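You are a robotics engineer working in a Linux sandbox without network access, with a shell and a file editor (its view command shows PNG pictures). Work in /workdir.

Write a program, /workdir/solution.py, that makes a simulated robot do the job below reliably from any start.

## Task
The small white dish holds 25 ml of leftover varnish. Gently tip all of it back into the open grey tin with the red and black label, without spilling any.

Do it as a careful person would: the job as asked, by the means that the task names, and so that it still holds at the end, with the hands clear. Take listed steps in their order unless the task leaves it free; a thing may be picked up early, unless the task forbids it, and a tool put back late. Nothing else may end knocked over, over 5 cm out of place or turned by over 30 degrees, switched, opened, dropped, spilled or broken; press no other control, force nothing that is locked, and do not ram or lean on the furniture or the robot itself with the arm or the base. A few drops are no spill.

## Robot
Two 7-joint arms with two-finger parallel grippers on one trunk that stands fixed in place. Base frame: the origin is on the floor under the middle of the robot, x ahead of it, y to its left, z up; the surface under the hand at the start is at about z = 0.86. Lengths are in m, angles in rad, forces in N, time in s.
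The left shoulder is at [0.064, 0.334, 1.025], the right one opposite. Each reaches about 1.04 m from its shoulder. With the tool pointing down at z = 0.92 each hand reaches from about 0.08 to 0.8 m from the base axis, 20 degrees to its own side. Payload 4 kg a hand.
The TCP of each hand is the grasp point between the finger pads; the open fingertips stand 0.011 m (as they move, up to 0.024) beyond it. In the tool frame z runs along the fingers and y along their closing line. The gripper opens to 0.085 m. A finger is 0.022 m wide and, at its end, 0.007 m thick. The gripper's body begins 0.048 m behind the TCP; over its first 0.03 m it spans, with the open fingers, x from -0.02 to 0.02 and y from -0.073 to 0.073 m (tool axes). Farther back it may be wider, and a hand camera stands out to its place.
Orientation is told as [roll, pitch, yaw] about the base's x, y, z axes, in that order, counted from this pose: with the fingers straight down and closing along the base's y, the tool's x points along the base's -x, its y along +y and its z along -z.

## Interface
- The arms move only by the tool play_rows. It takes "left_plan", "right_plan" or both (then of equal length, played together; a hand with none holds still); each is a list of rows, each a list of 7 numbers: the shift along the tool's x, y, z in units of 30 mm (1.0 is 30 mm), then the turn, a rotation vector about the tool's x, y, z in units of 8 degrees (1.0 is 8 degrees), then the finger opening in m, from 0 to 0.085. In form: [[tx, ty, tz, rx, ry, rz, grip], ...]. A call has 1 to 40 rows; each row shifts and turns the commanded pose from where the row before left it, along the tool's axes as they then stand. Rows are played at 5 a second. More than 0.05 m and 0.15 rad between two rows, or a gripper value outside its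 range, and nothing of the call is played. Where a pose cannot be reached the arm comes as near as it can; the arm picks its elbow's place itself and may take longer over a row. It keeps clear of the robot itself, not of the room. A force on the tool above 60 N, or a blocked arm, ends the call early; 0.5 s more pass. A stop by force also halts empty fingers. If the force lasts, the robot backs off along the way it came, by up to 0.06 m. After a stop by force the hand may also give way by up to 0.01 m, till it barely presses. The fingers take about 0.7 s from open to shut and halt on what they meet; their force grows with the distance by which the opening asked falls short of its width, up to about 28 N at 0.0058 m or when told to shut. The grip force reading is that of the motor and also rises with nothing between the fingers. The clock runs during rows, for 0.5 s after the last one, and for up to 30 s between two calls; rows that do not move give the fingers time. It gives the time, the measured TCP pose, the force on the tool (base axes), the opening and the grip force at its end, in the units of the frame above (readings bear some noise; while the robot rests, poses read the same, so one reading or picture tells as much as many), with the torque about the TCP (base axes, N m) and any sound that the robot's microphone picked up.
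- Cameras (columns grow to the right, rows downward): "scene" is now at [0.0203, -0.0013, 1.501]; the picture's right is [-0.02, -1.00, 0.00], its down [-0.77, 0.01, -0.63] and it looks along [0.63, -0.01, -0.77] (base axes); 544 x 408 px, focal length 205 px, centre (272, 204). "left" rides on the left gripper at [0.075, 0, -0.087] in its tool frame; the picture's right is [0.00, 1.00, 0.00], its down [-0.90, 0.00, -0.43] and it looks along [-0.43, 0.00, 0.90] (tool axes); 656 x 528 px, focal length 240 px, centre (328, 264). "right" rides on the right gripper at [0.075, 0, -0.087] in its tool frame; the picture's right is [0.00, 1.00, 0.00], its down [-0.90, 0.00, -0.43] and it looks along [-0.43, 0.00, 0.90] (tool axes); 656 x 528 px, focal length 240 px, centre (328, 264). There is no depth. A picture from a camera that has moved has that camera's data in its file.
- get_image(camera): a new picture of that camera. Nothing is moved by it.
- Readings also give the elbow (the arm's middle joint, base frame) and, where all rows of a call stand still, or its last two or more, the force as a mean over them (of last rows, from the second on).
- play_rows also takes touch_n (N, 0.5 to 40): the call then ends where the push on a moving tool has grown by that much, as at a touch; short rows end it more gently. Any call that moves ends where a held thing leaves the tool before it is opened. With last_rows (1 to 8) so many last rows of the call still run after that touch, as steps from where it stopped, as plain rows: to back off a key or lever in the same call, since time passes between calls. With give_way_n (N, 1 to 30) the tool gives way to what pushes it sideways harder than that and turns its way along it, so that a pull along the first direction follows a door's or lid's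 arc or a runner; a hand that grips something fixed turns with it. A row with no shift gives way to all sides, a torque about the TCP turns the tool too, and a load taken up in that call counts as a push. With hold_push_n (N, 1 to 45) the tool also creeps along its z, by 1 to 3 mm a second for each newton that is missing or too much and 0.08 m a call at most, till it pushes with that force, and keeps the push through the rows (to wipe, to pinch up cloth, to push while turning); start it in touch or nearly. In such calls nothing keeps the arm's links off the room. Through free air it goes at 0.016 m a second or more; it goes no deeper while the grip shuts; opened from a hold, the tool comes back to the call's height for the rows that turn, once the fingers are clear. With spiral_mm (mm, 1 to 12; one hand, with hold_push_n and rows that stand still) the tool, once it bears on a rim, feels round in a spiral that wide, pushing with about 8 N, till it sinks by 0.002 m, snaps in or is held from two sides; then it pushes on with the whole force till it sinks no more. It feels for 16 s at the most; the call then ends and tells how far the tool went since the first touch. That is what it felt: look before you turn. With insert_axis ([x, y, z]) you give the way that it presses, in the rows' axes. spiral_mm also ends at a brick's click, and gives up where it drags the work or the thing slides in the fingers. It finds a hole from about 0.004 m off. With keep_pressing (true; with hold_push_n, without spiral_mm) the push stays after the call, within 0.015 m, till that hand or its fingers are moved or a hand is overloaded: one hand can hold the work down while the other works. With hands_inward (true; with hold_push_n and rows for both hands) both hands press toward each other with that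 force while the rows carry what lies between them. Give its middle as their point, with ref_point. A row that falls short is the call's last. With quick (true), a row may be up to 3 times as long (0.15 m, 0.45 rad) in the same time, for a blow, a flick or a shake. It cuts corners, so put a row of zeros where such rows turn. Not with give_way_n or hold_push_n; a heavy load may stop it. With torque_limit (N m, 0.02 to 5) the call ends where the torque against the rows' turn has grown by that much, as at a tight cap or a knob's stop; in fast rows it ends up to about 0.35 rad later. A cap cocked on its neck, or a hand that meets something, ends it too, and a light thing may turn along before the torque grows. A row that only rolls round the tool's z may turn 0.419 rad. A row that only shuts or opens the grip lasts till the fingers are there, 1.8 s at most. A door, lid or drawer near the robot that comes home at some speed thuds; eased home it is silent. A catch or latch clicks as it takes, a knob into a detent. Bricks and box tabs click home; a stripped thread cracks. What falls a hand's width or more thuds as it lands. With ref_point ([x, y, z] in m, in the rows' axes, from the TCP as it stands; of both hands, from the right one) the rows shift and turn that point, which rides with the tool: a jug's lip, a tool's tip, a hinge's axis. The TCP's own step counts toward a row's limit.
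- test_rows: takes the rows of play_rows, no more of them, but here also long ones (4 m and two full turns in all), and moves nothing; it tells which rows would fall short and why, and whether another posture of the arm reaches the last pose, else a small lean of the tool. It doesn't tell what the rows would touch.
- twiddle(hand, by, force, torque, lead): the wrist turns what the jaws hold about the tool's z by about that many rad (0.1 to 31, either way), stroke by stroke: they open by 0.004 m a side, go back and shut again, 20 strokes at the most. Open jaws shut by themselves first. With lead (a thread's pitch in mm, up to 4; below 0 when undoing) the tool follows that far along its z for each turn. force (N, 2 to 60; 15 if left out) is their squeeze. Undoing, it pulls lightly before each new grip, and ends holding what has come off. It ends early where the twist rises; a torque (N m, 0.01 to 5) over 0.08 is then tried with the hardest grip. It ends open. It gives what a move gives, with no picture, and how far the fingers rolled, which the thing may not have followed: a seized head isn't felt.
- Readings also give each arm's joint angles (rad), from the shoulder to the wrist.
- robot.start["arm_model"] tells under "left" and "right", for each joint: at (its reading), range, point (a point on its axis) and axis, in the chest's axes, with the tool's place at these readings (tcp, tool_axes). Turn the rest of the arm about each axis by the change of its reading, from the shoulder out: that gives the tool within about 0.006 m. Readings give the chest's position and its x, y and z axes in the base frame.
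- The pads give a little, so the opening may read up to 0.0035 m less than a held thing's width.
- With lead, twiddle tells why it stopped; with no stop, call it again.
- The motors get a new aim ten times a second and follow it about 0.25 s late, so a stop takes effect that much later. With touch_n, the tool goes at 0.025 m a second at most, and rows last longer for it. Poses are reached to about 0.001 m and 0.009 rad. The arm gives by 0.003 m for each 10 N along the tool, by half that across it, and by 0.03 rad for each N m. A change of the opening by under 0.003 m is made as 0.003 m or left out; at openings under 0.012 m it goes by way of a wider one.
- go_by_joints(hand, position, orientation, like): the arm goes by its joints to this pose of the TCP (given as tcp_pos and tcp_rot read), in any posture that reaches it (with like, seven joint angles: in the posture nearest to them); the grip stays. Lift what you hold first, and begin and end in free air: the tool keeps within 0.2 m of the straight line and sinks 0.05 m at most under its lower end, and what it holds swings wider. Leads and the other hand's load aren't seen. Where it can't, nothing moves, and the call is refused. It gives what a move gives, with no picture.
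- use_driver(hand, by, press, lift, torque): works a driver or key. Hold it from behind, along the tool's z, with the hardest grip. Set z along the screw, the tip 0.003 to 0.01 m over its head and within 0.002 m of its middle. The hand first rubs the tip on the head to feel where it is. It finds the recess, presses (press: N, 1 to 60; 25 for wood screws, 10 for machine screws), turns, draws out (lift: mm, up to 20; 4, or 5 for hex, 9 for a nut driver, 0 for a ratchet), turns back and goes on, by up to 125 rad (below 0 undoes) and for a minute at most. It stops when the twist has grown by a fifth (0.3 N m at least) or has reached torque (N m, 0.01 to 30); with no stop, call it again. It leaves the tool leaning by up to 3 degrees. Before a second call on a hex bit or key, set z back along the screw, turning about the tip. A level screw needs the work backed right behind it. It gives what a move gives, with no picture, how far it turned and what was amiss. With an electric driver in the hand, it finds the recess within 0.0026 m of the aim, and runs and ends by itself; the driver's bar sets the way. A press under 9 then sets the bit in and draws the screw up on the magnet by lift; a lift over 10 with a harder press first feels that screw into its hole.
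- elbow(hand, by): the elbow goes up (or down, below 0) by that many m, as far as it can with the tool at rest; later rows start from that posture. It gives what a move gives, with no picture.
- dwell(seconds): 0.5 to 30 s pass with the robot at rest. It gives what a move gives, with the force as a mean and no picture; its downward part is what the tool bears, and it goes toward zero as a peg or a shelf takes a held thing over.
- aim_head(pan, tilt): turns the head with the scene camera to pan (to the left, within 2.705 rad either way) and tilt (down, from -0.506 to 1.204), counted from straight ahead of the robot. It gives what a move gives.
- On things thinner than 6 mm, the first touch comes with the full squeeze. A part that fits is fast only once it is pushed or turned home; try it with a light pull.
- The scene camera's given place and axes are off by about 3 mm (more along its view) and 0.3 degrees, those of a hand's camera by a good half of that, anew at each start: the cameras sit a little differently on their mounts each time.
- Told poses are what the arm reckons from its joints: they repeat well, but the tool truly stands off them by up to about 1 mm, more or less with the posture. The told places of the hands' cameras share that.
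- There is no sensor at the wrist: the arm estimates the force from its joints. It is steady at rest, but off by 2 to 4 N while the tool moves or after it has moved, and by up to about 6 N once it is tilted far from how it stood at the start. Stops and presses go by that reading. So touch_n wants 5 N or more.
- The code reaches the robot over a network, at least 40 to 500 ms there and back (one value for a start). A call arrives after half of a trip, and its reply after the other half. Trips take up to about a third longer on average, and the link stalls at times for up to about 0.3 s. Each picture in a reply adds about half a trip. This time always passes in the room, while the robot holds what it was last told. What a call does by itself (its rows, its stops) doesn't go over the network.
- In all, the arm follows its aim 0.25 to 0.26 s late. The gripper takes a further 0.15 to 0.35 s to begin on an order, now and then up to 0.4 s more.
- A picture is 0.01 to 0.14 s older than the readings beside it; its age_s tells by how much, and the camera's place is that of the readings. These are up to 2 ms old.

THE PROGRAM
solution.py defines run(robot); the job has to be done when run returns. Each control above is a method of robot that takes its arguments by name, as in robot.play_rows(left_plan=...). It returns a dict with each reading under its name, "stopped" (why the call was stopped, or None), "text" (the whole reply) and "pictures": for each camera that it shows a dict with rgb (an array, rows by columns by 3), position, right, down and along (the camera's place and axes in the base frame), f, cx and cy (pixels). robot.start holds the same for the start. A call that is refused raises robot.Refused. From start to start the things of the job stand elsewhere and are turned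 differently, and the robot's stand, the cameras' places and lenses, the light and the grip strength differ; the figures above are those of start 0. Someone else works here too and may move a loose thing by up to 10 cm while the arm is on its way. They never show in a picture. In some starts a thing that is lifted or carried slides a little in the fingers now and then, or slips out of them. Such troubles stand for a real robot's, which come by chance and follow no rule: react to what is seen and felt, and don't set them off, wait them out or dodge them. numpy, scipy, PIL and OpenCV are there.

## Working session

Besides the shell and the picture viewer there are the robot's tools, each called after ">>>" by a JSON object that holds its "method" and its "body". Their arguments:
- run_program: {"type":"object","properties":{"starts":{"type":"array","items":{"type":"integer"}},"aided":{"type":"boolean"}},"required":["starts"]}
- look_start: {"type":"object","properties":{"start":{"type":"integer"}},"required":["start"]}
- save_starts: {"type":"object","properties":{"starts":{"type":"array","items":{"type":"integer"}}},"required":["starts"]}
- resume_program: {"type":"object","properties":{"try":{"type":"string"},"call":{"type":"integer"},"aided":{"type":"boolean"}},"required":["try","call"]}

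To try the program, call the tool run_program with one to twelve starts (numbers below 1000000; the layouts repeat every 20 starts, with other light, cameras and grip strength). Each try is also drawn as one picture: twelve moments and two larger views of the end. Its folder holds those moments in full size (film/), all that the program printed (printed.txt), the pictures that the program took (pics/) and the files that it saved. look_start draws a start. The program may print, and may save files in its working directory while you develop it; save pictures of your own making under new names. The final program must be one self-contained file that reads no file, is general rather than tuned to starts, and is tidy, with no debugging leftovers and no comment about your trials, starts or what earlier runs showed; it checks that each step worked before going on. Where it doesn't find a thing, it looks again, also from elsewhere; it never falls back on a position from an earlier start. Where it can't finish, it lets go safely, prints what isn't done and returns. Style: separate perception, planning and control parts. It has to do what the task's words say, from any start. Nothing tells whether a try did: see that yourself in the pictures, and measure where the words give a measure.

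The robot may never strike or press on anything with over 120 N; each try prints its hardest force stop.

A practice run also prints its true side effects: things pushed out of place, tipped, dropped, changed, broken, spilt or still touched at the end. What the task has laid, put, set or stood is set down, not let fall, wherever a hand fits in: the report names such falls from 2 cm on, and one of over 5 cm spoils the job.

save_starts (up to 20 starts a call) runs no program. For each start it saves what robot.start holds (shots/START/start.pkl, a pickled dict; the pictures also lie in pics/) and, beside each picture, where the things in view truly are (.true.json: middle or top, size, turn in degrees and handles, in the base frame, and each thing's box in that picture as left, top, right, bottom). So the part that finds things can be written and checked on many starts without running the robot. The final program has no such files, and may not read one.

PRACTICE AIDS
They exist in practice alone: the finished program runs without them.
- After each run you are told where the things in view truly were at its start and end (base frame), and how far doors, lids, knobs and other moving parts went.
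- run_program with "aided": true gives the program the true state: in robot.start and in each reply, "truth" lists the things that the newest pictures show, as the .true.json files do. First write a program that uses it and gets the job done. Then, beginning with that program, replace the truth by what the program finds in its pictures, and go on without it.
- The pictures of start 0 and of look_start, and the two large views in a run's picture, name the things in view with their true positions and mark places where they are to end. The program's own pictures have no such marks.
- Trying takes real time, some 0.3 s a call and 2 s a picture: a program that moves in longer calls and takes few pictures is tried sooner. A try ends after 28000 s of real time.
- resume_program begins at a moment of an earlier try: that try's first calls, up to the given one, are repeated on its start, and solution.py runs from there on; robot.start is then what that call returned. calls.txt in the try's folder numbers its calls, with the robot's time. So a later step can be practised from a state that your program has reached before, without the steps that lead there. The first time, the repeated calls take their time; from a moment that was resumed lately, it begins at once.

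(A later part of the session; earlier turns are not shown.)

```bash
cd /workdir && cat src/c_plan.py src/d_ctrl.py
```

```text
# ------------------------------------------------------------------ planning
#
# Moves are planned for the dish's frame: the origin in the middle of the rim, z out of the
# opening, x toward the lip that pours. A grip is the tool's pose in that frame.

LEANS = np.radians([24, 30, 36, 42])
READY_TILT, FULL_TILT, UTMOST_TILT = np.radians([10, 102, 114])
GRIP_DEPTH = 0.005      # of the TCP beyond the rim's middle, along the fingers
POUR_GAP = 0.02         # between the tin's rim and the lowest part of dish or fingers
ROOMY, TIGHT = 0.025, 0.004
WRIST_STOP = np.radians(-130)
LOOK_HEIGHT, LOOK_LEAN = BENCH_Z + 0.315, np.radians(10)


def box_points(x, y, z):
    ticks = [np.linspace(low, high, int(np.ceil((high - low) / 0.012)) + 1) for low, high in (x, y, z)]
    return np.stack(np.meshgrid(*ticks), -1).reshape(-1, 3)


def mirrored(points):
    return np.concatenate([points, points * [1, -1, 1]])


def tube_points(radius, z):
    return np.concatenate([radius * circle(20) + height * UP for height in np.arange(*z, 0.015)])


FINGER_POINTS = mirrored(box_points((-0.011, 0.011), (0.034, 0.042), (-0.02, 0.018)))
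HAND_POINTS = np.concatenate([
    FINGER_POINTS,                                                          # fingertips on the dish
    FINGER_POINTS + np.sign(FINGER_POINTS) * [0, 0.009, 0] - 0.007 * UP,    # open fingertips
    mirrored(box_points((-0.02, 0.02), (0.034, 0.073), (-0.10, -0.02))),    # finger links
    tube_points(0.04, (-0.205, -0.095)),                                    # gripper body
    tube_points(0.05, (-0.37, -0.21)),                                      # wrist
    box_points((0.065, 0.10), (-0.015, 0.015), (-0.115, -0.082)),           # camera
    box_points((0.04, 0.082), (-0.047, 0.047), (-0.167, -0.138)),           # wrist housing
])
DISH_POINTS = np.concatenate([DISH.radius * circle(24), DISH_FOOT_RADIUS * circle(24) - DISH.height * UP])


def grip_with(lean):
    """Fingers across the rim, leaning toward the lip, so that the hand stays above the dish when that is tipped."""
    axes = turned([0, -lean, 0]) @ np.diag([1.0, -1.0, -1.0])
    return Pose(GRIP_DEPTH * axes[:, 2], axes)


def standing(rim, azimuth):
    return Pose(rim, turned(azimuth * UP))


def tipped(tin, azimuth, tilt, grip):
    """The dish with its lip over the tin's middle, as low as dish and fingers allow."""
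    axes = turned(azimuth * UP) @ turned([0, tilt, 0])
    from_lip = Pose(-DISH.radius * axes[:, 0], axes)
    lowest = from_lip.place(np.concatenate([DISH_POINTS, grip.place(FINGER_POINTS)]))[:, 2].min()
    return from_lip.shifted(tin + (POUR_GAP - lowest) * UP)


class Room:
    """Distances to everything that rises above the surface under the dish, the dish itself left out."""

    def __init__(self, scene):
        relief, self.cell = scene.relief, Relief.CELL
        to_dish, to_tin = level_distance(relief.grid, scene.dish), level_distance(relief.grid, scene.tin)
        ground = np.median(relief.heights[np.abs(to_dish - DISH.radius - 0.035) < 0.01])
        heights = np.where(relief.heights > ground + 0.006, relief.heights, -np.inf)
        heights[(to_dish < DISH.radius + 0.025) & (heights < scene.dish[2] + 0.015)] = -np.inf
        heights[to_tin < TIN.radius] = scene.tin[2]
        self.corner = relief.grid[0, 0]
        levels = np.arange(Relief.LOWEST, Relief.HIGHEST + 2 * ROOMY, self.cell)
        self.distances = self.cell * ndimage.distance_transform_edt(levels > heights[..., None] + 1e-6)
        self.top = heights[np.minimum(to_dish, to_tin) < 0.16].max()

    def clearance(self, tool_poses):
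        points = np.concatenate([pose.place(HAND_POINTS) for pose in tool_poses])
        index = (points - self.corner) / self.cell
        return ndimage.map_coordinates(self.distances, index.T, order=1, cval=ROOMY).min(initial=ROOMY)

    def carry_height(self):
        """The height of the dish's rim at which its foot passes over everything near."""
        return self.top + ROOMY + DISH.height


@dataclass(frozen=True)
class Plan:
    lean: float
    take_azimuth: float
    pour_azimuth: float


def way_to_dish(scene, room, azimuth, grip):
    """Tool poses from the carrying height down to the grip."""
    dish = standing(scene.dish, azimuth)
    return [dish.at_height(z) @ grip for z in np.linspace(room.carry_height(), scene.dish[2], 10)]


def way_of_pour(scene, azimuth, grip, tilt):
    return [tipped(scene.tin, azimuth, step, grip) @ grip for step in np.linspace(0, tilt, 10)]


def pouring_tilts(start, end):
    """One tilt a row. A thin trickle clings to the dish, so the turn never halts and quickens as the dish empties."""
    shares = np.linspace(0, 1, 37)[1:]
    return start + (end - start) * (shares + shares ** 2) / 2


def pour_choices(scene, room, grip):
    """(worth, azimuth) of the pours that have room. Tipping is easiest across the line from the shoulder."""
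    outward = scene.tin - RIGHT_SHOULDER
    across = np.arctan2(outward[1], outward[0]) - np.pi / 2
    choices = []
    for side, cost in ((across, 0.0), (across + np.pi, 0.008)):
        for off in np.radians(np.arange(-40, 41, 10)):
            usual, utmost = (room.clearance(way_of_pour(scene, side + off, grip, tilt)) for tilt in (FULL_TILT, UTMOST_TILT))
            if usual > TIGHT:
                choices.append((usual + 0.3 * utmost - cost - 0.015 * off ** 2, side + off))
    return choices


def ranked_plans(scene, room):
    """All ways to take and tip the dish that have room: the roomiest with the least turn between them first."""
    ranked = []
    for lean in LEANS:
        grip = grip_with(lean)
        pours = pour_choices(scene, room, grip)
        for take in np.radians(np.arange(-110, 181, 10)):
            clearance = room.clearance(way_to_dish(scene, room, take, grip))
            if clearance > TIGHT:
                ranked += [(1.5 * clearance + worth - 0.003 * abs(take - pour), Plan(lean, take, pour)) for worth, pour in pours]
    return [plan for _, plan in sorted(ranked, key=lambda entry: -entry[0])]


def azimuth_of(tool):
    """Where the camera's side of the hand faces, told within the one turn that the wrist can make."""
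    return (np.arctan2(tool.R[0, 1], -tool.R[1, 1]) - WRIST_STOP) % (2 * np.pi) + WRIST_STOP


def way_between(start, goal, shares):
    """Tool poses on the straight way; the hand turns about the vertical, so a held dish stays level."""
    turn = (azimuth_of(goal) - azimuth_of(start)) * UP
    unturned = Pose(goal.p, turned(-turn) @ goal.R)
    poses = [start.toward(unturned, share) for share in shares]
    return [Pose(pose.p, turned(share * turn) @ pose.R) for pose, share in zip(poses, shares)]


def look_pose(x, y):
    """The hand with its camera on the far side, looking down on the bench at this place."""
    return standing(np.array([x - 0.06, y, LOOK_HEIGHT]), 0.0) @ grip_with(LOOK_LEAN)


def survey_poses(middle):
    """A grid of viewpoints over the middle, in an order that winds through it."""
    return [look_pose(middle[0] + x, middle[1] + y * side)
            for x, side in ((-0.07, 1), (0.0, -1), (0.07, 1)) for y in (-0.075, 0.0, 0.075)]


# ------------------------------------------------------------------- control

class Trouble(Exception):
    """A step did not work out."""


@dataclass(frozen=True)
class Pace:
    """The longest shift and turn of one row."""
    shift: float
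    turn: float


BRISK, STEADY, GENTLE = Pace(0.04, 0.13), Pace(0.014, 0.06), Pace(0.005, 0.03)


def eased(count):
    """Shares of a way, one a row, that start and end softly."""
    return (1 - np.cos(np.linspace(0, np.pi, count + 1)[1:])) / 2


class Arm:
    """Moves one arm from pose to pose and keeps its latest readings."""

    ROW_SHIFT, ROW_TURN, MOST_ROWS = 0.03, np.radians(8), 40

    def __init__(self, robot, side):
        self.robot, self.side, self.opening = robot, side, OPEN
        self.note(robot.start)

    def note(self, reply):
        axes = Rotation.from_euler("xyz", reply[f"{self.side}_tcp_rot"]).as_matrix() @ TOOL_DOWN
        self.pose = Pose(np.array(reply[f"{self.side}_tcp_pos"], float), axes)
        self.gap = reply[f"{self.side}_finger_gap"]
        return reply

    def rows_through(self, poses):
        rows = [[*(before.inverse().place(after.p) / self.ROW_SHIFT), *(before.turn_to(after) / self.ROW_TURN), self.opening]
                for before, after in zip([self.pose] + poses, poses)]
        return {f"{self.side}_plan": np.array(rows).tolist()}

    def reaches(self, goals):
        """Whether the arm could go through these poses, one after the other."""
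        poses = []
        for start, goal in zip([self.pose] + goals, goals):
            count = 1 + int(abs(azimuth_of(goal) - azimuth_of(start)) / 0.8)
            poses += way_between(start, goal, np.arange(1, count + 1) / count)
        return "fall short" not in self.robot.test_rows(**self.rows_through(poses))["text"]

    def is_at(self, goal):
        distance, angle = self.pose.gap_to(goal)
        return distance < 0.008 and angle < 0.06

    def follow(self, poses, **options):
        """Goes through the poses, one a row. Returns why it was stopped, or None."""
        return self.note(self.robot.play_rows(**self.rows_through(poses), **options))["stopped"]

    def glide(self, goal, pace, **options):
        """Goes as far toward the goal as it can, in legs that start and end softly. Returns why it was stopped, or None."""
        start = self.pose
        samples = way_between(start, goal, np.linspace(0, 1, 9))
        distance, angle = np.sum([a.gap_to(b) for a, b in zip(samples, samples[1:])], axis=0)
        count = 2 + int(np.pi / 2 * max(distance / pace.shift, angle / pace.turn))
        legs = int(np.ceil(count / self.MOST_ROWS))
        for leg in range(legs):
            poses = way_between(start, goal, (leg + eased(int(np.ceil(count / legs)))) / legs)
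            stopped = self.follow(poses, **options)
            if stopped or not self.is_at(poses[-1]):
                break
        return stopped

    def move(self, goal, pace, exact=True, **options):
        stopped = self.glide(goal, pace, **options)
        if stopped:
            raise Trouble(f"the {self.side} arm was stopped ({stopped})")
        if exact and not self.is_at(goal):
            raise Trouble(f"the {self.side} arm fell short of its aim")

    def take_posture(self, goal, postures):
        """Goes to the goal by the joints, in the first of these postures that there is a way to; else straight."""
        orientation = Rotation.from_matrix(goal.R @ TOOL_DOWN).as_euler("xyz").tolist()
        for posture in postures:
            try:
                self.note(self.robot.go_by_joints(hand=self.side, position=goal.p.tolist(), orientation=orientation, like=posture))
            except self.robot.Refused:
                continue
            if self.is_at(goal):
                return
        self.move(goal, BRISK, exact=False)

    def set_fingers(self, opening):
        self.opening = opening
        self.follow([self.pose])

    def wait(self, seconds):
        self.note(self.robot.dwell(seconds=seconds))

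    def look(self):
        picture = self.robot.get_image(camera=self.side)["pictures"][self.side]
        return View(picture, holding=self.opening == SHUT)

    def look_from(self, pose):
        self.move(pose, BRISK, exact=False)
        return self.look()
```

```bash
cd /workdir && cat src/e_job.py dev/wrap.py dev/build.sh dev/sum.py
```

```text
# ------------------------------------------------------------------- the job

ATTEMPTS = 5
LEFT_REST = Pose(np.array([0.42, 0.38, 1.25]), turned(0.7 * UP) @ TOOL_DOWN)
WORK_POSTURES = ([0.0, 0.4, -0.4, 1.2, 0.2, 1.7, -0.5], [-0.8, 0.6, -1.4, 1.2, 0.5, 1.7, -0.5])
SEARCH_SPOTS = [(x, y) for y in (-0.15, -0.38, 0.05) for x in (0.45, 0.6)]
GUARD_N, SET_DOWN_N = 8, 6
MOVED = 0.015           # a thing that is farther than this from where it was seen has been moved
SLID = 0.012            # a dish that has slid farther than this in the fingers is taken anew


class Job:
    def __init__(self, robot):
        self.robot = robot
        self.left, self.arm = Arm(robot, "left"), Arm(robot, "right")
        self.first_views = [View(robot.start["pictures"][side]) for side in ("right", "left")]
        self.middle = None      # between dish and tin, as last seen
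        self.scene = self.room = self.plan = None
        self.grip = None        # as planned, later as seen
        self.first_grip = None  # as seen before the lift
        self.emptied = False

    def attempt(self):
        if self.left.pose.gap_to(LEFT_REST)[0] > 0.05:
            self.left.move(LEFT_REST, BRISK, exact=False)
        if self.scene is None:
            self.arm.take_posture(look_pose(*SEARCH_SPOTS[0]), WORK_POSTURES)
        self.survey()
        self.choose_plan()
        self.reach_for_dish()
        self.lift_dish()
        self.aim_at_tin()
        self.empty_dish()

    # Finding the things

    def search_views(self):
        """Pictures of the bench: the unused first ones, then new ones from spot after spot."""
        while self.first_views:
            yield self.first_views.pop()
        for spot in SEARCH_SPOTS:
            yield self.arm.look_from(look_pose(*spot))

    def search(self):
        """The place midway between dish and tin."""
        rims = {DISH: None, TIN: None}
        for view in self.search_views():
            for vessel, rim in rims.items():
                if rim is None:
                    rims[vessel] = find_on_bench([view], vessel, view.position, 0.4)
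            missing = [vessel.name for vessel, rim in rims.items() if rim is None]
            if not missing:
                self.first_views = []
                return (rims[DISH] + rims[TIN]) / 2
        raise Trouble("found no " + " and no ".join(missing))

    def survey(self):
        middle, self.middle = self.search() if self.middle is None else self.middle, None
        views = [self.arm.look_from(pose) for pose in survey_poses(middle)]
        dish, tin = (find_on_bench(views, vessel, middle, 0.26) for vessel in (DISH, TIN))
        if dish is None or tin is None:
            raise Trouble("dish and tin were not both seen from above")
        self.middle = (dish + tin) / 2
        self.scene = Scene(dish, tin, Relief.from_views(views, middle))
        self.room = Room(self.scene)

    def choose_plan(self):
        """The best plan that the arm can follow."""
        bad_takes, bad_pours = set(), set()
        for plan in ranked_plans(self.scene, self.room):
            take, pour = (plan.lean, plan.take_azimuth), (plan.lean, plan.pour_azimuth)
            if take in bad_takes or pour in bad_pours:
                continue
            grip = grip_with(plan.lean)
            to_dish = way_to_dish(self.scene, self.room, plan.take_azimuth, grip)
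            taking = [to_dish[0], to_dish[-1], to_dish[0]]
            if self.arm.reaches(taking + way_of_pour(self.scene, plan.pour_azimuth, grip, UTMOST_TILT)):
                self.plan, self.grip = plan, grip
                return
            if self.arm.reaches(taking):
                bad_pours.add(pour)
            else:
                bad_takes.add(take)
        raise Trouble("found no way to take and tip the dish")

    # Taking the dish

    def at_dish(self, z):
        return standing(self.scene.dish, self.plan.take_azimuth).at_height(z) @ self.grip

    def reach_for_dish(self):
        """Lowers the open fingers round the dish, and looks on the way whether all still stands as surveyed."""
        self.arm.move(self.at_dish(self.room.carry_height()), BRISK)
        for height in (0.06, 0.0):
            view = self.arm.look()
            dish = find_again(view, DISH, self.scene.dish, 0.03)
            if dish is None or level_distance(dish, self.scene.dish) > MOVED:
                raise Trouble("the dish is no longer where it was")
            self.scene = replace(self.scene, dish=dish)
            self.arm.move(self.at_dish(dish[2] + height), STEADY, touch_n=GUARD_N)
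        self.see_grip()
        if level_distance(self.grip.p, grip_with(self.plan.lean).p) > 0.007:
            raise Trouble("the dish is not between the fingers")
        self.first_grip = self.grip

    def see_grip(self):
        """Notes how the dish lies in the hand. Returns the picture."""
        view = self.arm.look()
        offset = dish_offset(view, self.arm.pose @ self.grip.inverse())
        if offset is None:
            raise Trouble("the dish was not seen between the fingers")
        self.grip = self.grip.shifted(-offset)
        return view

    def holds_dish(self):
        return self.arm.opening == SHUT and abs(self.arm.gap - 2 * DISH.radius) < 0.012

    def carry(self, goal, pace):
        self.arm.move(goal, pace)
        if not self.holds_dish():
            raise Trouble("the dish has left the fingers")

    def check_grip(self):
        view = self.see_grip()
        if self.grip.gap_to(self.first_grip)[0] > SLID:
            raise Trouble("the dish has slid in the fingers")
        return view

    def lift_dish(self):
        self.arm.set_fingers(SHUT)
        if not self.holds_dish():
            raise Trouble("the fingers missed the dish")
        self.carry(self.arm.pose.shifted(0.02 * UP), GENTLE)
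        self.check_grip()
        self.carry(self.at_dish(self.room.carry_height()), STEADY)
        self.check_grip()

    # Pouring

    def over_tin(self, tilt):
        return tipped(self.scene.tin, self.plan.pour_azimuth, tilt, self.grip) @ self.grip

    def tilt(self):
        return np.arccos(min((self.arm.pose @ self.grip.inverse()).R[2, 2], 1))

    def tip_through(self, tilts):
        """Turns the dish about its lip, which stays over the tin's middle."""
        stopped = self.arm.follow([self.over_tin(tilt) for tilt in tilts])
        if stopped or not self.holds_dish():
            raise Trouble(f"tipping ended early ({stopped or 'the dish has left the fingers'})")

    def tip_to(self, goal):
        start = self.tilt()
        if abs(goal - start) > 0.05:
            self.tip_through(start + (goal - start) * eased(8 + int(abs(goal - start) / 0.065)))

    def go_over_tin(self):
        self.carry(self.over_tin(0).at_height(self.arm.pose.p[2]), STEADY)
        self.carry(self.over_tin(0), STEADY)
        self.tip_to(READY_TILT)

    def rise_level(self):
        self.tip_to(0)
        self.carry(self.arm.pose.at_height(self.at_dish(self.room.carry_height()).p[2]), STEADY)

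    def sees_tin(self):
        tin = find_again(self.check_grip(), TIN, self.scene.tin, 0.03)
        if tin is None or level_distance(tin, self.scene.tin) > MOVED:
            return False
        self.scene = replace(self.scene, tin=tin)
        return True

    def aim_at_tin(self):
        """Brings the lip over the tin and makes sure that the tin is there, if need be from farther back."""
        self.go_over_tin()
        if not self.sees_tin():
            self.rise_level()
            self.carry(self.arm.pose.shifted(-0.06 * heading(self.plan.pour_azimuth)), STEADY)
            if not self.sees_tin():
                raise Trouble("the tin is no longer where it was")
            self.go_over_tin()
        self.carry(self.over_tin(READY_TILT), GENTLE)

    def empty_dish(self):
        for tilt, seconds in ((FULL_TILT, 6), (UTMOST_TILT, 12)):
            self.tip_through(pouring_tilts(self.tilt(), tilt))
            self.arm.wait(seconds)
            self.tip_to(0)
            view = self.see_grip()
            self.emptied = varnish_share(view, self.arm.pose @ self.grip.inverse()) < 0.05
            if self.emptied:
                return
        raise Trouble("varnish is left in the dish")

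    # Ending an attempt

    def put_back(self):
        """Levels the dish over the tin, carries it to where it stood and lowers it until it is borne."""
        if level_distance(self.arm.pose.p, self.scene.dish) > 0.03:
            self.rise_level()
            self.carry(self.at_dish(self.room.carry_height()), STEADY)
        near = self.at_dish(self.scene.dish[2] + 0.025)
        if self.arm.pose.p[2] > near.p[2]:
            self.arm.glide(near, STEADY, touch_n=GUARD_N)
        for _ in range(3):
            self.arm.glide(self.at_dish(self.scene.dish[2] - 0.015), Pace(0.003, 0.02), touch_n=SET_DOWN_N)
            if self.arm.pose.p[2] < self.at_dish(self.scene.dish[2] + 0.01).p[2]:
                return
        raise Trouble("the dish met something above the place where it stood")

    def let_go(self):
        """Puts back what is held and takes the open hand up."""
        try:
            if self.holds_dish():
                self.put_back()
        finally:
            if self.holds_dish():
                self.arm.set_fingers(OPEN)
            if self.arm.pose.p[2] < LOOK_HEIGHT - 0.05:
                self.arm.move(self.arm.pose.shifted(0.03 * UP), GENTLE)
                self.arm.move(self.arm.pose.at_height(LOOK_HEIGHT), BRISK, exact=False)
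            self.arm.set_fingers(OPEN)


def run(robot):
    job = Job(robot)
    for _ in range(ATTEMPTS):
        for step in (job.attempt, job.let_go):
            try:
                step()
            except (Trouble, robot.Refused) as trouble:
                print(f"Trouble: {trouble}.")
        if job.emptied:
            print("The varnish is back in the tin.")
            return
    print("Not done: the varnish was not seen to go back into the tin.")


# ---- development wrapper (not in the final program)
import pickle as _pk, inspect as _ins, time as _tm
_run = run
class _Spy:
    def __init__(s, r):
        s._r=r; s.start=r.start; s.Refused=r.Refused; s.f=open('log.txt','w'); s.n=0; s.last=r.start; s.c=0
        s._log('start',r.start)
    def _who(s):
        return '>'.join([f.function for f in _ins.stack()[::-1] if f.function not in ('run','_who','_log','call','attempt','glide','move','carry','look','<module>','_run') and f.filename==__file__][-3:]) if '__file__' in globals() else ''
    def _log(s,name,rep):
        if 'right_tcp_pos' in rep: s.last=rep
        L=s.last; T={t['name']:t for t in rep.get('truth',[])}
        d,t=T.get('glue dish'),T.get('polyurethane tin')
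        p=np.array(L['right_tcp_pos']); R=Rotation.from_euler('xyz',L['right_tcp_rot']).as_matrix()@TOOL_DOWN
        x=f"{s.c:3d} {L['t']:6.1f} {name[:4]} {s._who():38s} p{np.round(p*1000).astype(int).tolist()} g{L['right_finger_gap']*1000:.1f} F{L['right_contact_force']}"
        if d: x+=f" D{np.round(np.array(d['centre'])*1000).astype(int).tolist()} y{d['yaw']} t{d['tilt']}"+(f" rel{np.round(1000*R.T@(np.array(d['centre'])-p),1).tolist()}" if L['right_finger_gap']<0.08 or np.linalg.norm(np.array(d['centre'])-p)<0.04 else '')
        if t: x+=f" T{np.round(np.array(t['centre'][:2])*1000).astype(int).tolist()}"
        if name in('go_by_joints','dwell','start'): x+=f" q{L['right_joint angles']}"
        if name=='test_rows': x+=' '+rep['text'][:150]
        if rep.get('stopped'): x+=' STOP '+str(rep['stopped'])
        print(x,file=s.f,flush=True)
        if name=='get_image':
            _pk.dump(dict(rep,last={k:v for k,v in L.items() if k!='pictures'},who=s._who()),open(f'{s.c:03d}.pkl','wb'))
    def __getattr__(s,name):
        def call(**kw):
            try: rep=getattr(s._r,name)(**kw)
            except s.Refused as e:
                print('REFUSED',name,e,file=s.f,flush=True); raise
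            s.c+=1; s._log(name,rep); return rep
        return call
_cp=Job.choose_plan
def _choose(self):
    _cp(self); p=self.plan; g=self.grip
    print('PLAN',np.degrees([p.lean,p.take_azimuth,p.pour_azimuth]).round(),'dish',(self.scene.dish*1000).round(1),'tin',(self.scene.tin*1000).round(1),'top',round(self.room.top,3),'clear',(1000*np.array([self.room.clearance(way_to_dish(self.scene,self.room,p.take_azimuth,g)),self.room.clearance(way_of_pour(self.scene,p.pour_azimuth,g,FULL_TILT))])).round(),file=self.robot.f,flush=True)
    _pk.dump((self.scene.dish,self.scene.tin,self.scene.relief.heights,self.scene.relief.grid[0,0]),open(f'scene{self.robot.c}.pk','wb'))
Job.choose_plan=_choose
_sg=Job.see_grip
def _see(self):
    v=_sg(self)
    print('GRIP',((grip_with(self.plan.lean).p-self.grip.p)*1000).round(1),'share %.2f'%varnish_share(v,self.arm.pose@self.grip.inverse()),file=self.robot.f,flush=True)
    return v
Job.see_grip=_see
_st=Job.sees_tin
def _sees(self):
    old=self.scene.tin; r=_st(self); print('TIN',r,((self.scene.tin-old)*1000).round(1),'support %.2f rays %d'%_LAST,file=self.robot.f,flush=True); return r
Job.sees_tin=_sees
def run(robot):
    _run(_Spy(robot))
#!/bin/bash
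cd /workdir
cat src/[a-e]_*.py > solution.py
if [ "$1" = dev ]; then sed -i 's/^    return centre if support/    globals()["_LAST"]=(support,len(rays))\n&/' solution.py; cat dev/wrap.py >> solution.py; fi
python3 -c "import ast;ast.parse(open('solution.py').read())" && wc -l solution.py
import sys,glob,re
for d in sorted(glob.glob(f'runs/{sys.argv[1]}_*'),key=lambda x:int(x.split('start')[1])):
    L=open(d+'/log.txt').read().splitlines()
    print('==',d)
    lastD=None; lastT=None; ev=[]
    for l in L:
        if l.startswith(('PLAN','REFUSED','TIN')): print('  ',l[:170])
        elif l.startswith('GRIP'): ev.append(l[5:].replace(' share',''))
        else:
            if 'STOP' in l and not ('put_back' in l and 'as much as was asked' in l): print('  ',l[:60],l[l.index('STOP'):][:110], re.search(r'p\[.*?\]',l)[0])
            m=re.search(r' T\[(.*?)\]',l)
            if m:
                T=[int(v) for v in m[1].split(',')]
                if lastT and max(abs(a-b) for a,b in zip(T,lastT))>3: print('   TIN MOVED',l[:50],lastT,T)
                lastT=T
            m=re.search(r' D\[(.*?)\] y\S+ t(\S+)',l); g=float(re.search(r' g(\S+) F',l)[1])
            if m:
                D=[int(v) for v in m[1].split(',')]
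                if lastD and g>80 and lastg>80 and max(abs(a-b) for a,b in zip(D,lastD))>3: print('   DISH MOVED',l[:50],lastD,D)
                lastD=D; lastg=g
    print('   grips',' '.join(re.sub(r'\s+',' ',e) for e in ev))
    print('   test_rows',sum(' test ' in l for l in L),'tilts',[re.search(r' t(\d+)',l[50:])[1] for l in L if 'see_grip' in l and ' D[' in l],'mingap',min([float(re.search(r' g(\S+) F',l)[1]) for l in L if re.search(r' g(\S+) F',l)]))
```

>>> {"method": "run_program", "body": {"starts": [6,17,0,1,4,5], "aided": true}}

```text
start 6: the program ran to its end; ended at 111 s after 49 calls; force stops 0; side effects: none; picture: runs/021_start6/film.png
truly, at the start (base frame, m): glue dish middle [0.483, -0.012, 0.881], turned 2.0 degrees; polyurethane tin middle [0.357, -0.121, 0.926], turned -137.0 degrees; sander switch middle [0.307, -0.03, 0.999], slid to -0.004 (shut -0.004, open 0.004); speed dial middle [0.238, 0.053, 1.012], turned to 100.0 degrees (shut 0.0, open 200.0); green-jawed bar clamp middle [0.345, -0.406, 0.904], turned 70.0 degrees; block plane middle [0.3, -0.297, 0.926], turned 33.0 degrees; beer caddy middle [0.392, 0.256, 0.942], turned 32.0 degrees; black-jawed bar clamp middle [0.49, -0.331, 0.945], turned 79.0 degrees; orbital sander middle [0.255, 0.031, 0.951], turned 128.0 degrees; black-jawed bar clamp middle [0.4, -0.383, 0.915], turned 60.0 degrees; cardboard box lid middle [0.307, -0.3, 0.904], turned to -0.0 degrees (shut 0.0, open 150.0); clamp trigger middle [0.401, -0.363, 0.948], turned to -0.0 degrees (shut 0.0, open 22.0); clamp release lever middle [0.435, -0.357, 0.948], turned to -0.0 degrees (shut 0.0, open 14.0); clamp trigger middle [0.313, -0.379, 0.942], turned to -0.0 degrees (shut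 0.0, open 22.0); claw hammer middle [0.346, -0.249, 0.872], turned 4.0 degrees; clamp trigger middle [0.46, -0.323, 0.925], turned to -0.0 degrees (shut 0.0, open 22.0)
truly, at the end (base frame, m): glue dish middle [0.483, -0.012, 0.881], turned 3.0 degrees; polyurethane tin middle [0.357, -0.121, 0.926], turned -137.0 degrees; sander switch middle [0.307, -0.03, 0.999], slid to -0.004 (shut -0.004, open 0.004); speed dial middle [0.238, 0.053, 1.012], turned to 100.0 degrees (shut 0.0, open 200.0); wood shaving middle [0.418, -0.025, 0.871], turned 120.0 degrees; orbital sander middle [0.255, 0.031, 0.951], turned 128.0 degrees; wood shaving middle [0.553, 0.052, 0.871], turned 175.0 degrees; black-jawed bar clamp middle [0.491, -0.331, 0.945], turned 79.0 degrees; mains adapter middle [0.632, -0.097, 0.88], turned 82.0 degrees; bottle cap middle [0.706, 0.451, 1.09], turned -23.0 degrees; bottle cap middle [0.717, 0.385, 1.09], turned -70.0 degrees; beer caddy middle [0.392, 0.256, 0.942], turned 32.0 degrees; green-jawed bar clamp middle [0.554, -0.309, 0.913], turned 68.0 degrees; plywood work board middle [0.424, 0.1, 0.863], turned 90.0 degrees; black-jawed bar clamp middle [0.502, -0.309, 0.895], turned 79.0 degrees; wood glue bottle middle [0.447, 0.572, 0.974], turned 28.0 degrees
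truly, parts that move: sander switch slides from -4 (shut) to 4 (open) mm: -4 at the start, -4 to -4 on the way, -4 at the end; speed dial turns from 0 (shut) to 200 (open) degrees: 100 at the start, 100 to 100 on the way, 100 at the end; cardboard box lid turns from 0 (shut) to 150 (open) degrees: -0 at the start, -0 to -0 on the way, -0 at the end; clamp trigger turns from 0 (shut) to 22 (open) degrees: -0 at the start, -0 to -0 on the way, -0 at the end; clamp release lever turns from 0 (shut) to 14 (open) degrees: -0 at the start, -0 to -0 on the way, -0 at the end; clamp trigger turns from 0 (shut) to 22 (open) degrees: -0 at the start, -0 to -0 on the way, -0 at the end; clamp trigger turns from 0 (shut) to 22 (open) degrees: -0 at the start, -0 to -0 on the way, -0 at the end; clamp release lever turns from 0 (shut) to 14 (open) degrees: -0 at the start, -0 to -0 on the way, -0 at the end
The varnish is back in the tin.

start 17: the program ran to its end; ended at 123 s after 51 calls; force stops 0; side effects: none; picture: runs/021_start17/film.png
truly, at the start (base frame, m): glue dish middle [0.527, -0.023, 0.881], turned 45.0 degrees; polyurethane tin middle [0.357, -0.121, 0.926], turned -137.0 degrees; speed dial middle [0.238, 0.053, 1.012], turned to 100.0 degrees (shut 0.0, open 200.0); sander switch middle [0.307, -0.029, 0.999], slid to -0.004 (shut -0.004, open 0.004); beer caddy middle [0.392, 0.256, 0.942], turned 32.0 degrees; orbital sander middle [0.255, 0.031, 0.951], turned 128.0 degrees; block plane middle [0.3, -0.297, 0.926], turned 33.0 degrees; green-jawed bar clamp middle [0.345, -0.406, 0.904], turned 70.0 degrees; clamp trigger middle [0.313, -0.379, 0.942], turned to -0.0 degrees (shut 0.0, open 22.0); clamp trigger middle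 [0.401, -0.363, 0.948], turned to -0.0 degrees (shut 0.0, open 22.0); dust box middle [0.209, 0.09, 0.912], turned 128.0 degrees; cardboard box lid middle [0.307, -0.3, 0.904], turned to -0.0 degrees (shut 0.0, open 150.0); clamp release lever middle [0.435, -0.356, 0.948], turned to -0.0 degrees (shut 0.0, open 14.0); clamp release lever middle [0.346, -0.382, 0.931], turned to -0.0 degrees (shut 0.0, open 14.0); black-jawed bar clamp middle [0.4, -0.383, 0.915], turned 60.0 degrees; plywood work board middle [0.424, 0.1, 0.863], turned 90.0 degrees
truly, at the end (base frame, m): glue dish middle [0.528, -0.023, 0.881], turned 45.0 degrees; polyurethane tin middle [0.357, -0.121, 0.926], turned -137.0 degrees; sander switch middle [0.307, -0.029, 0.999], slid to -0.004 (shut -0.004, open 0.004); wood shaving middle [0.553, 0.052, 0.871], turned 175.0 degrees; wood shaving middle [0.519, 0.054, 0.869], turned -130.0 degrees; mains adapter middle [0.632, -0.097, 0.88], turned 82.0 degrees; black-jawed bar clamp middle [0.491, -0.331, 0.945], turned 79.0 degrees; green-jawed bar clamp middle [0.554, -0.309, 0.913], turned 68.0 degrees; wood shaving middle [0.418, -0.024, 0.871], turned 120.0 degrees; black-jawed bar clamp middle [0.502, -0.308, 0.895], turned 79.0 degrees; bottle cap middle [0.717, 0.385, 1.09], turned -70.0 degrees; speed dial middle [0.238, 0.053, 1.012], turned to 100.0 degrees (shut 0.0, open 200.0); beer caddy middle [0.392, 0.256, 0.942], turned 32.0 degrees; orbital sander middle [0.255, 0.031, 0.951], turned 128.0 degrees; spring clamp handle middle [0.63, -0.161, 0.869], turned to -0.0 degrees (shut 0.0, open 34.0); barrel plug middle [0.697, -0.054, 0.864], turned 100.0 degrees
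truly, parts that move: speed dial turns from 0 (shut) to 200 (open) degrees: 100 at the start, 100 to 100 on the way, 100 at the end; sander switch slides from -4 (shut) to 4 (open) mm: -4 at the start, -4 to -4 on the way, -4 at the end; clamp trigger turns from 0 (shut) to 22 (open) degrees: -0 at the start, -0 to -0 on the way, -0 at the end; clamp trigger turns from 0 (shut) to 22 (open) degrees: -0 at the start, -0 to -0 on the way, -0 at the end; cardboard box lid turns from 0 (shut) to 150 (open) degrees: -0 at the start, -0 to -0 on the way, -0 at the end; clamp release lever turns from 0 (shut) to 14 (open) degrees: -0 at the start, -0 to -0 on the way, -0 at the end; clamp release lever turns from 0 (shut) to 14 (open) degrees: -0 at the start, -0 to -0 on the way, -0 at the end; sliding jaw slides from -40 (shut) to 150 (open) mm: -0 at the start, -0 to -0 on the way, -0 at the end
The varnish is back in the tin.

start 0: the program ran to its end; ended at 182 s after 89 calls; force stops 0; side effects: none; picture: runs/021_start0/film.png
truly, at the start (base frame, m): glue dish middle [0.499, -0.11, 0.881], turned 115.0 degrees; polyurethane tin middle [0.357, -0.171, 0.926], turned -137.0 degrees; sander switch middle [0.307, -0.079, 0.999], slid to -0.004 (shut -0.004, open 0.004); clamp trigger middle [0.401, -0.413, 0.948], turned to -0.0 degrees (shut 0.0, open 22.0); green-jawed bar clamp middle [0.345, -0.456, 0.904], turned 70.0 degrees; clamp release lever middle [0.435, -0.406, 0.948], turned to -0.0 degrees (shut 0.0, open 14.0); speed dial middle [0.238, 0.003, 1.012], turned to 100.0 degrees (shut 0.0, open 200.0); block plane middle [0.3, -0.347, 0.926], turned 33.0 degrees; clamp trigger middle [0.313, -0.429, 0.942], turned to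 -0.0 degrees (shut 0.0, open 22.0); black-jawed bar clamp middle [0.4, -0.433, 0.915], turned 60.0 degrees; sliding jaw middle [0.439, -0.443, 0.953], slid to -0.0 (shut -0.04, open 0.15); clamp release lever middle [0.346, -0.432, 0.931], turned to -0.0 degrees (shut 0.0, open 14.0); cardboard box lid middle [0.307, -0.35, 0.904], turned to -0.0 degrees (shut 0.0, open 150.0); clamp trigger middle [0.46, -0.373, 0.925], turned to -0.0 degrees (shut 0.0, open 22.0); black-jawed bar clamp middle [0.491, -0.381, 0.945], turned 79.0 degrees; beer caddy middle [0.392, 0.206, 0.942], turned 32.0 degrees
truly, at the end (base frame, m): glue dish middle [0.499, -0.112, 0.881], turned 126.0 degrees; polyurethane tin middle [0.357, -0.171, 0.926], turned -137.0 degrees; glue cap middle [0.447, 0.522, 1.097], turned 28.0 degrees; sander switch middle [0.307, -0.079, 0.999], slid to -0.004 (shut -0.004, open 0.004); black-jawed bar clamp middle [0.491, -0.381, 0.945], turned 79.0 degrees; green-jawed bar clamp middle [0.554, -0.359, 0.913], turned 68.0 degrees; wood shaving middle [0.418, -0.074, 0.871], turned 120.0 degrees; black-jawed bar clamp middle [0.502, -0.358, 0.895], turned 79.0 degrees; mains adapter middle [0.632, -0.147, 0.88], turned 82.0 degrees; bottle cap middle [0.706, 0.402, 1.09], turned -23.0 degrees; wood shaving middle [0.553, 0.002, 0.871], turned 175.0 degrees; wood glue bottle middle [0.447, 0.522, 0.974], turned 28.0 degrees; speed dial middle [0.238, 0.003, 1.012], turned to 100.0 degrees (shut 0.0, open 200.0); orbital sander middle [0.255, -0.019, 0.951], turned 128.0 degrees; bottle cap middle [0.717, 0.335, 1.09], turned -70.0 degrees; black-jawed bar clamp middle [0.4, -0.433, 0.915], turned 60.0 degrees
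truly, parts that move: sander switch slides from -4 (shut) to 4 (open) mm: -4 at the start, -4 to -4 on the way, -4 at the end; clamp trigger turns from 0 (shut) to 22 (open) degrees: -0 at the start, -0 to -0 on the way, -0 at the end; clamp release lever turns from 0 (shut) to 14 (open) degrees: -0 at the start, -0 to -0 on the way, -0 at the end; speed dial turns from 0 (shut) to 200 (open) degrees: 100 at the start, 100 to 100 on the way, 100 at the end; clamp trigger turns from 0 (shut) to 22 (open) degrees: -0 at the start, -0 to -0 on the way, -0 at the end; sliding jaw slides from -40 (shut) to 150 (open) mm: -0 at the start, -0 to -0 on the way, 0 at the end; clamp release lever turns from 0 (shut) to 14 (open) degrees: -0 at the start, -0 to -0 on the way, -0 at the end; cardboard box lid turns from 0 (shut) to 150 (open) degrees: -0 at the start, -0 to -0 on the way, -0 at the end
Trouble: the dish has slid in the fingers.
The varnish is back in the tin.

start 1: the program ran to its end; ended at 118 s after 49 calls; force stops 0; side effects: none; picture: runs/021_start1/film.png
truly, at the start (base frame, m): glue dish middle [0.543, -0.018, 0.881], turned 0.0 degrees; polyurethane tin middle [0.357, -0.121, 0.926], turned -137.0 degrees; speed dial middle [0.238, 0.053, 1.012], turned to 100.0 degrees (shut 0.0, open 200.0); sander switch middle [0.307, -0.03, 0.999], slid to -0.004 (shut -0.004, open 0.004); beer caddy middle [0.392, 0.256, 0.942], turned 32.0 degrees; orbital sander middle [0.255, 0.031, 0.951], turned 128.0 degrees; green-jawed bar clamp middle [0.345, -0.406, 0.904], turned 70.0 degrees; block plane middle [0.3, -0.297, 0.926], turned 33.0 degrees; black-jawed bar clamp middle [0.4, -0.383, 0.915], turned 60.0 degrees; black-jawed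 bar clamp middle [0.49, -0.331, 0.945], turned 79.0 degrees; clamp trigger middle [0.401, -0.363, 0.948], turned to -0.0 degrees (shut 0.0, open 22.0); cardboard box lid middle [0.307, -0.3, 0.904], turned to -0.0 degrees (shut 0.0, open 150.0); clamp release lever middle [0.435, -0.357, 0.948], turned to -0.0 degrees (shut 0.0, open 14.0); dust box middle [0.209, 0.09, 0.912], turned 128.0 degrees; clamp trigger middle [0.313, -0.379, 0.942], turned to -0.0 degrees (shut 0.0, open 22.0); claw hammer middle [0.346, -0.249, 0.872], turned 4.0 degrees
truly, at the end (base frame, m): glue dish middle [0.543, -0.019, 0.881], turned 0.0 degrees; polyurethane tin middle [0.357, -0.121, 0.926], turned -137.0 degrees; sander switch middle [0.307, -0.03, 0.999], slid to -0.004 (shut -0.004, open 0.004); wood shaving middle [0.553, 0.052, 0.871], turned 175.0 degrees; mains adapter middle [0.632, -0.097, 0.88], turned 82.0 degrees; black-jawed bar clamp middle [0.491, -0.331, 0.945], turned 79.0 degrees; green-jawed bar clamp middle [0.554, -0.309, 0.913], turned 68.0 degrees; wood shaving middle [0.418, -0.025, 0.871], turned 120.0 degrees; bottle cap middle [0.717, 0.385, 1.09], turned -70.0 degrees; black-jawed bar clamp middle [0.502, -0.309, 0.895], turned 79.0 degrees; beer caddy middle [0.392, 0.256, 0.942], turned 32.0 degrees; barrel plug middle [0.697, -0.054, 0.864], turned 100.0 degrees; spring clamp handle middle [0.63, -0.161, 0.869], turned to -0.0 degrees (shut 0.0, open 34.0); wood glue bottle middle [0.447, 0.572, 0.974], turned 28.0 degrees; speed dial middle [0.238, 0.053, 1.012], turned to 100.0 degrees (shut 0.0, open 200.0); polyurethane tin lid middle [0.68, 0.1, 0.863], turned 90.0 degrees
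truly, parts that move: speed dial turns from 0 (shut) to 200 (open) degrees: 100 at the start, 100 to 100 on the way, 100 at the end; sander switch slides from -4 (shut) to 4 (open) mm: -4 at the start, -4 to -4 on the way, -4 at the end; clamp trigger turns from 0 (shut) to 22 (open) degrees: -0 at the start, -0 to -0 on the way, -0 at the end; cardboard box lid turns from 0 (shut) to 150 (open) degrees: -0 at the start, -0 to -0 on the way, -0 at the end; clamp release lever turns from 0 (shut) to 14 (open) degrees: -0 at the start, -0 to -0 on the way, -0 at the end; clamp trigger turns from 0 (shut) to 22 (open) degrees: -0 at the start, -0 to -0 on the way, -0 at the end; clamp release lever turns from 0 (shut) to 14 (open) degrees: -0 at the start, -0 to -0 on the way, -0 at the end; clamp trigger turns from 0 (shut) to 22 (open) degrees: -0 at the start, -0 to -0 on the way, -0 at the end
The varnish is back in the tin.

start 4: the program ran to its end; ended at 116 s after 57 calls; force stops 0; side effects: none; picture: runs/021_start4/film.png
truly, at the start (base frame, m): glue dish middle [0.562, -0.019, 0.881], turned 113.0 degrees; polyurethane tin middle [0.407, -0.121, 0.926], turned -137.0 degrees; speed dial middle [0.288, 0.053, 1.012], turned to 100.0 degrees (shut 0.0, open 200.0); sander switch middle [0.357, -0.03, 0.999], slid to -0.004 (shut -0.004, open 0.004); orbital sander middle [0.305, 0.031, 0.951], turned 128.0 degrees; block plane middle [0.35, -0.297, 0.926], turned 33.0 degrees; dust box middle [0.259, 0.09, 0.912], turned 128.0 degrees; green-jawed bar clamp middle [0.395, -0.406, 0.904], turned 70.0 degrees; beer caddy middle [0.442, 0.256, 0.942], turned 32.0 degrees; cardboard box lid middle [0.357, -0.3, 0.904], turned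 to -0.0 degrees (shut 0.0, open 150.0); clamp trigger middle [0.363, -0.379, 0.942], turned to -0.0 degrees (shut 0.0, open 22.0); sanding pad middle [0.325, 0.005, 0.872], turned to 0.0 degrees (shut 0.0, open 360.0); clamp trigger middle [0.451, -0.363, 0.948], turned to -0.0 degrees (shut 0.0, open 22.0); black-jawed bar clamp middle [0.45, -0.383, 0.915], turned 60.0 degrees; claw hammer middle [0.396, -0.249, 0.872], turned 4.0 degrees; clamp release lever middle [0.396, -0.382, 0.931], turned to -0.0 degrees (shut 0.0, open 14.0)
truly, at the end (base frame, m): glue dish middle [0.562, -0.019, 0.881], turned 113.0 degrees; polyurethane tin middle [0.407, -0.121, 0.926], turned -137.0 degrees; sander switch middle [0.357, -0.03, 0.999], slid to -0.004 (shut -0.004, open 0.004); wood shaving middle [0.569, 0.053, 0.869], turned -130.0 degrees; wood shaving middle [0.603, 0.052, 0.871], turned 175.0 degrees; wood shaving middle [0.468, -0.025, 0.871], turned 120.0 degrees; mains adapter middle [0.682, -0.097, 0.88], turned 82.0 degrees; wood shaving middle [0.666, -0.018, 0.863], turned -20.0 degrees; black-jawed bar clamp middle [0.541, -0.331, 0.945], turned 79.0 degrees; green-jawed bar clamp middle [0.604, -0.309, 0.913], turned 68.0 degrees; black-jawed bar clamp middle [0.552, -0.309, 0.895], turned 79.0 degrees; plywood work board middle [0.474, 0.1, 0.863], turned 90.0 degrees; orbital sander middle [0.305, 0.031, 0.951], turned 128.0 degrees; spring clamp handle middle [0.68, -0.161, 0.869], turned to -0.0 degrees (shut 0.0, open 34.0); speed dial middle [0.288, 0.053, 1.012], turned to 100.0 degrees (shut 0.0, open 200.0); barrel plug middle [0.747, -0.054, 0.864], turned 100.0 degrees
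truly, parts that move: speed dial turns from 0 (shut) to 200 (open) degrees: 100 at the start, 100 to 100 on the way, 100 at the end; sander switch slides from -4 (shut) to 4 (open) mm: -4 at the start, -4 to -4 on the way, -4 at the end; cardboard box lid turns from 0 (shut) to 150 (open) degrees: -0 at the start, -0 to -0 on the way, -0 at the end; clamp trigger turns from 0 (shut) to 22 (open) degrees: -0 at the start, -0 to -0 on the way, -0 at the end; sanding pad turns from 0 (shut) to 360 (open) degrees: 0 at the start, 0 to 0 on the way, 0 at the end; clamp trigger turns from 0 (shut) to 22 (open) degrees: -0 at the start, -0 to -0 on the way, -0 at the end; clamp release lever turns from 0 (shut) to 14 (open) degrees: -0 at the start, -0 to -0 on the way, -0 at the end; clamp release lever turns from 0 (shut) to 14 (open) degrees: -0 at the start, -0 to -0 on the way, -0 at the end
The varnish is back in the tin.

start 5: the program ran to its end; ended at 120 s after 49 calls; force stops 0; side effects: none; picture: runs/021_start5/film.png
truly, at the start (base frame, m): glue dish middle [0.491, -0.013, 0.881], turned 67.0 degrees; polyurethane tin middle [0.357, -0.121, 0.926], turned -137.0 degrees; speed dial middle [0.238, 0.053, 1.012], turned to 100.0 degrees (shut 0.0, open 200.0); sander switch middle [0.307, -0.03, 0.999], slid to -0.004 (shut -0.004, open 0.004); clamp trigger middle [0.401, -0.363, 0.948], turned to -0.0 degrees (shut 0.0, open 22.0); clamp release lever middle [0.435, -0.357, 0.948], turned to -0.0 degrees (shut 0.0, open 14.0); green-jawed bar clamp middle [0.345, -0.406, 0.904], turned 70.0 degrees; beer caddy middle [0.392, 0.256, 0.942], turned 32.0 degrees; sliding jaw middle [0.439, -0.394, 0.953], slid to -0.0 (shut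 -0.04, open 0.15); black-jawed bar clamp middle [0.4, -0.383, 0.915], turned 60.0 degrees; clamp trigger middle [0.313, -0.379, 0.942], turned to -0.0 degrees (shut 0.0, open 22.0); clamp release lever middle [0.346, -0.382, 0.931], turned to -0.0 degrees (shut 0.0, open 14.0); orbital sander middle [0.255, 0.031, 0.951], turned 128.0 degrees; clamp trigger middle [0.46, -0.323, 0.925], turned to -0.0 degrees (shut 0.0, open 22.0); block plane middle [0.3, -0.297, 0.926], turned 33.0 degrees; black-jawed bar clamp middle [0.49, -0.331, 0.945], turned 79.0 degrees
truly, at the end (base frame, m): glue dish middle [0.491, -0.013, 0.881], turned 67.0 degrees; polyurethane tin middle [0.357, -0.121, 0.926], turned -137.0 degrees; sander switch middle [0.307, -0.03, 0.999], slid to -0.004 (shut -0.004, open 0.004); speed dial middle [0.238, 0.053, 1.012], turned to 100.0 degrees (shut 0.0, open 200.0); wood shaving middle [0.418, -0.025, 0.871], turned 120.0 degrees; wood shaving middle [0.553, 0.052, 0.871], turned 175.0 degrees; orbital sander middle [0.255, 0.031, 0.951], turned 128.0 degrees; black-jawed bar clamp middle [0.491, -0.331, 0.945], turned 79.0 degrees; mains adapter middle [0.632, -0.097, 0.88], turned 82.0 degrees; bottle cap middle [0.706, 0.451, 1.09], turned -23.0 degrees; green-jawed bar clamp middle [0.554, -0.309, 0.913], turned 68.0 degrees; bottle cap middle [0.717, 0.385, 1.09], turned -70.0 degrees; beer caddy middle [0.392, 0.256, 0.942], turned 32.0 degrees; plywood work board middle [0.424, 0.1, 0.863], turned 90.0 degrees; black-jawed bar clamp middle [0.502, -0.309, 0.895], turned 79.0 degrees; wood glue bottle middle [0.447, 0.572, 0.974], turned 28.0 degrees
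truly, parts that move: speed dial turns from 0 (shut) to 200 (open) degrees: 100 at the start, 100 to 100 on the way, 100 at the end; sander switch slides from -4 (shut) to 4 (open) mm: -4 at the start, -4 to -4 on the way, -4 at the end; clamp trigger turns from 0 (shut) to 22 (open) degrees: -0 at the start, -0 to -0 on the way, -0 at the end; clamp release lever turns from 0 (shut) to 14 (open) degrees: -0 at the start, -0 to -0 on the way, -0 at the end; sliding jaw slides from -40 (shut) to 150 (open) mm: -0 at the start, -0 to -0 on the way, 0 at the end; clamp trigger turns from 0 (shut) to 22 (open) degrees: -0 at the start, -0 to -0 on the way, -0 at the end; clamp release lever turns from 0 (shut) to 14 (open) degrees: -0 at the start, -0 to -0 on the way, -0 at the end; clamp trigger turns from 0 (shut) to 22 (open) degrees: -0 at the start, -0 to -0 on the way, -0 at the end
The varnish is back in the tin.
```

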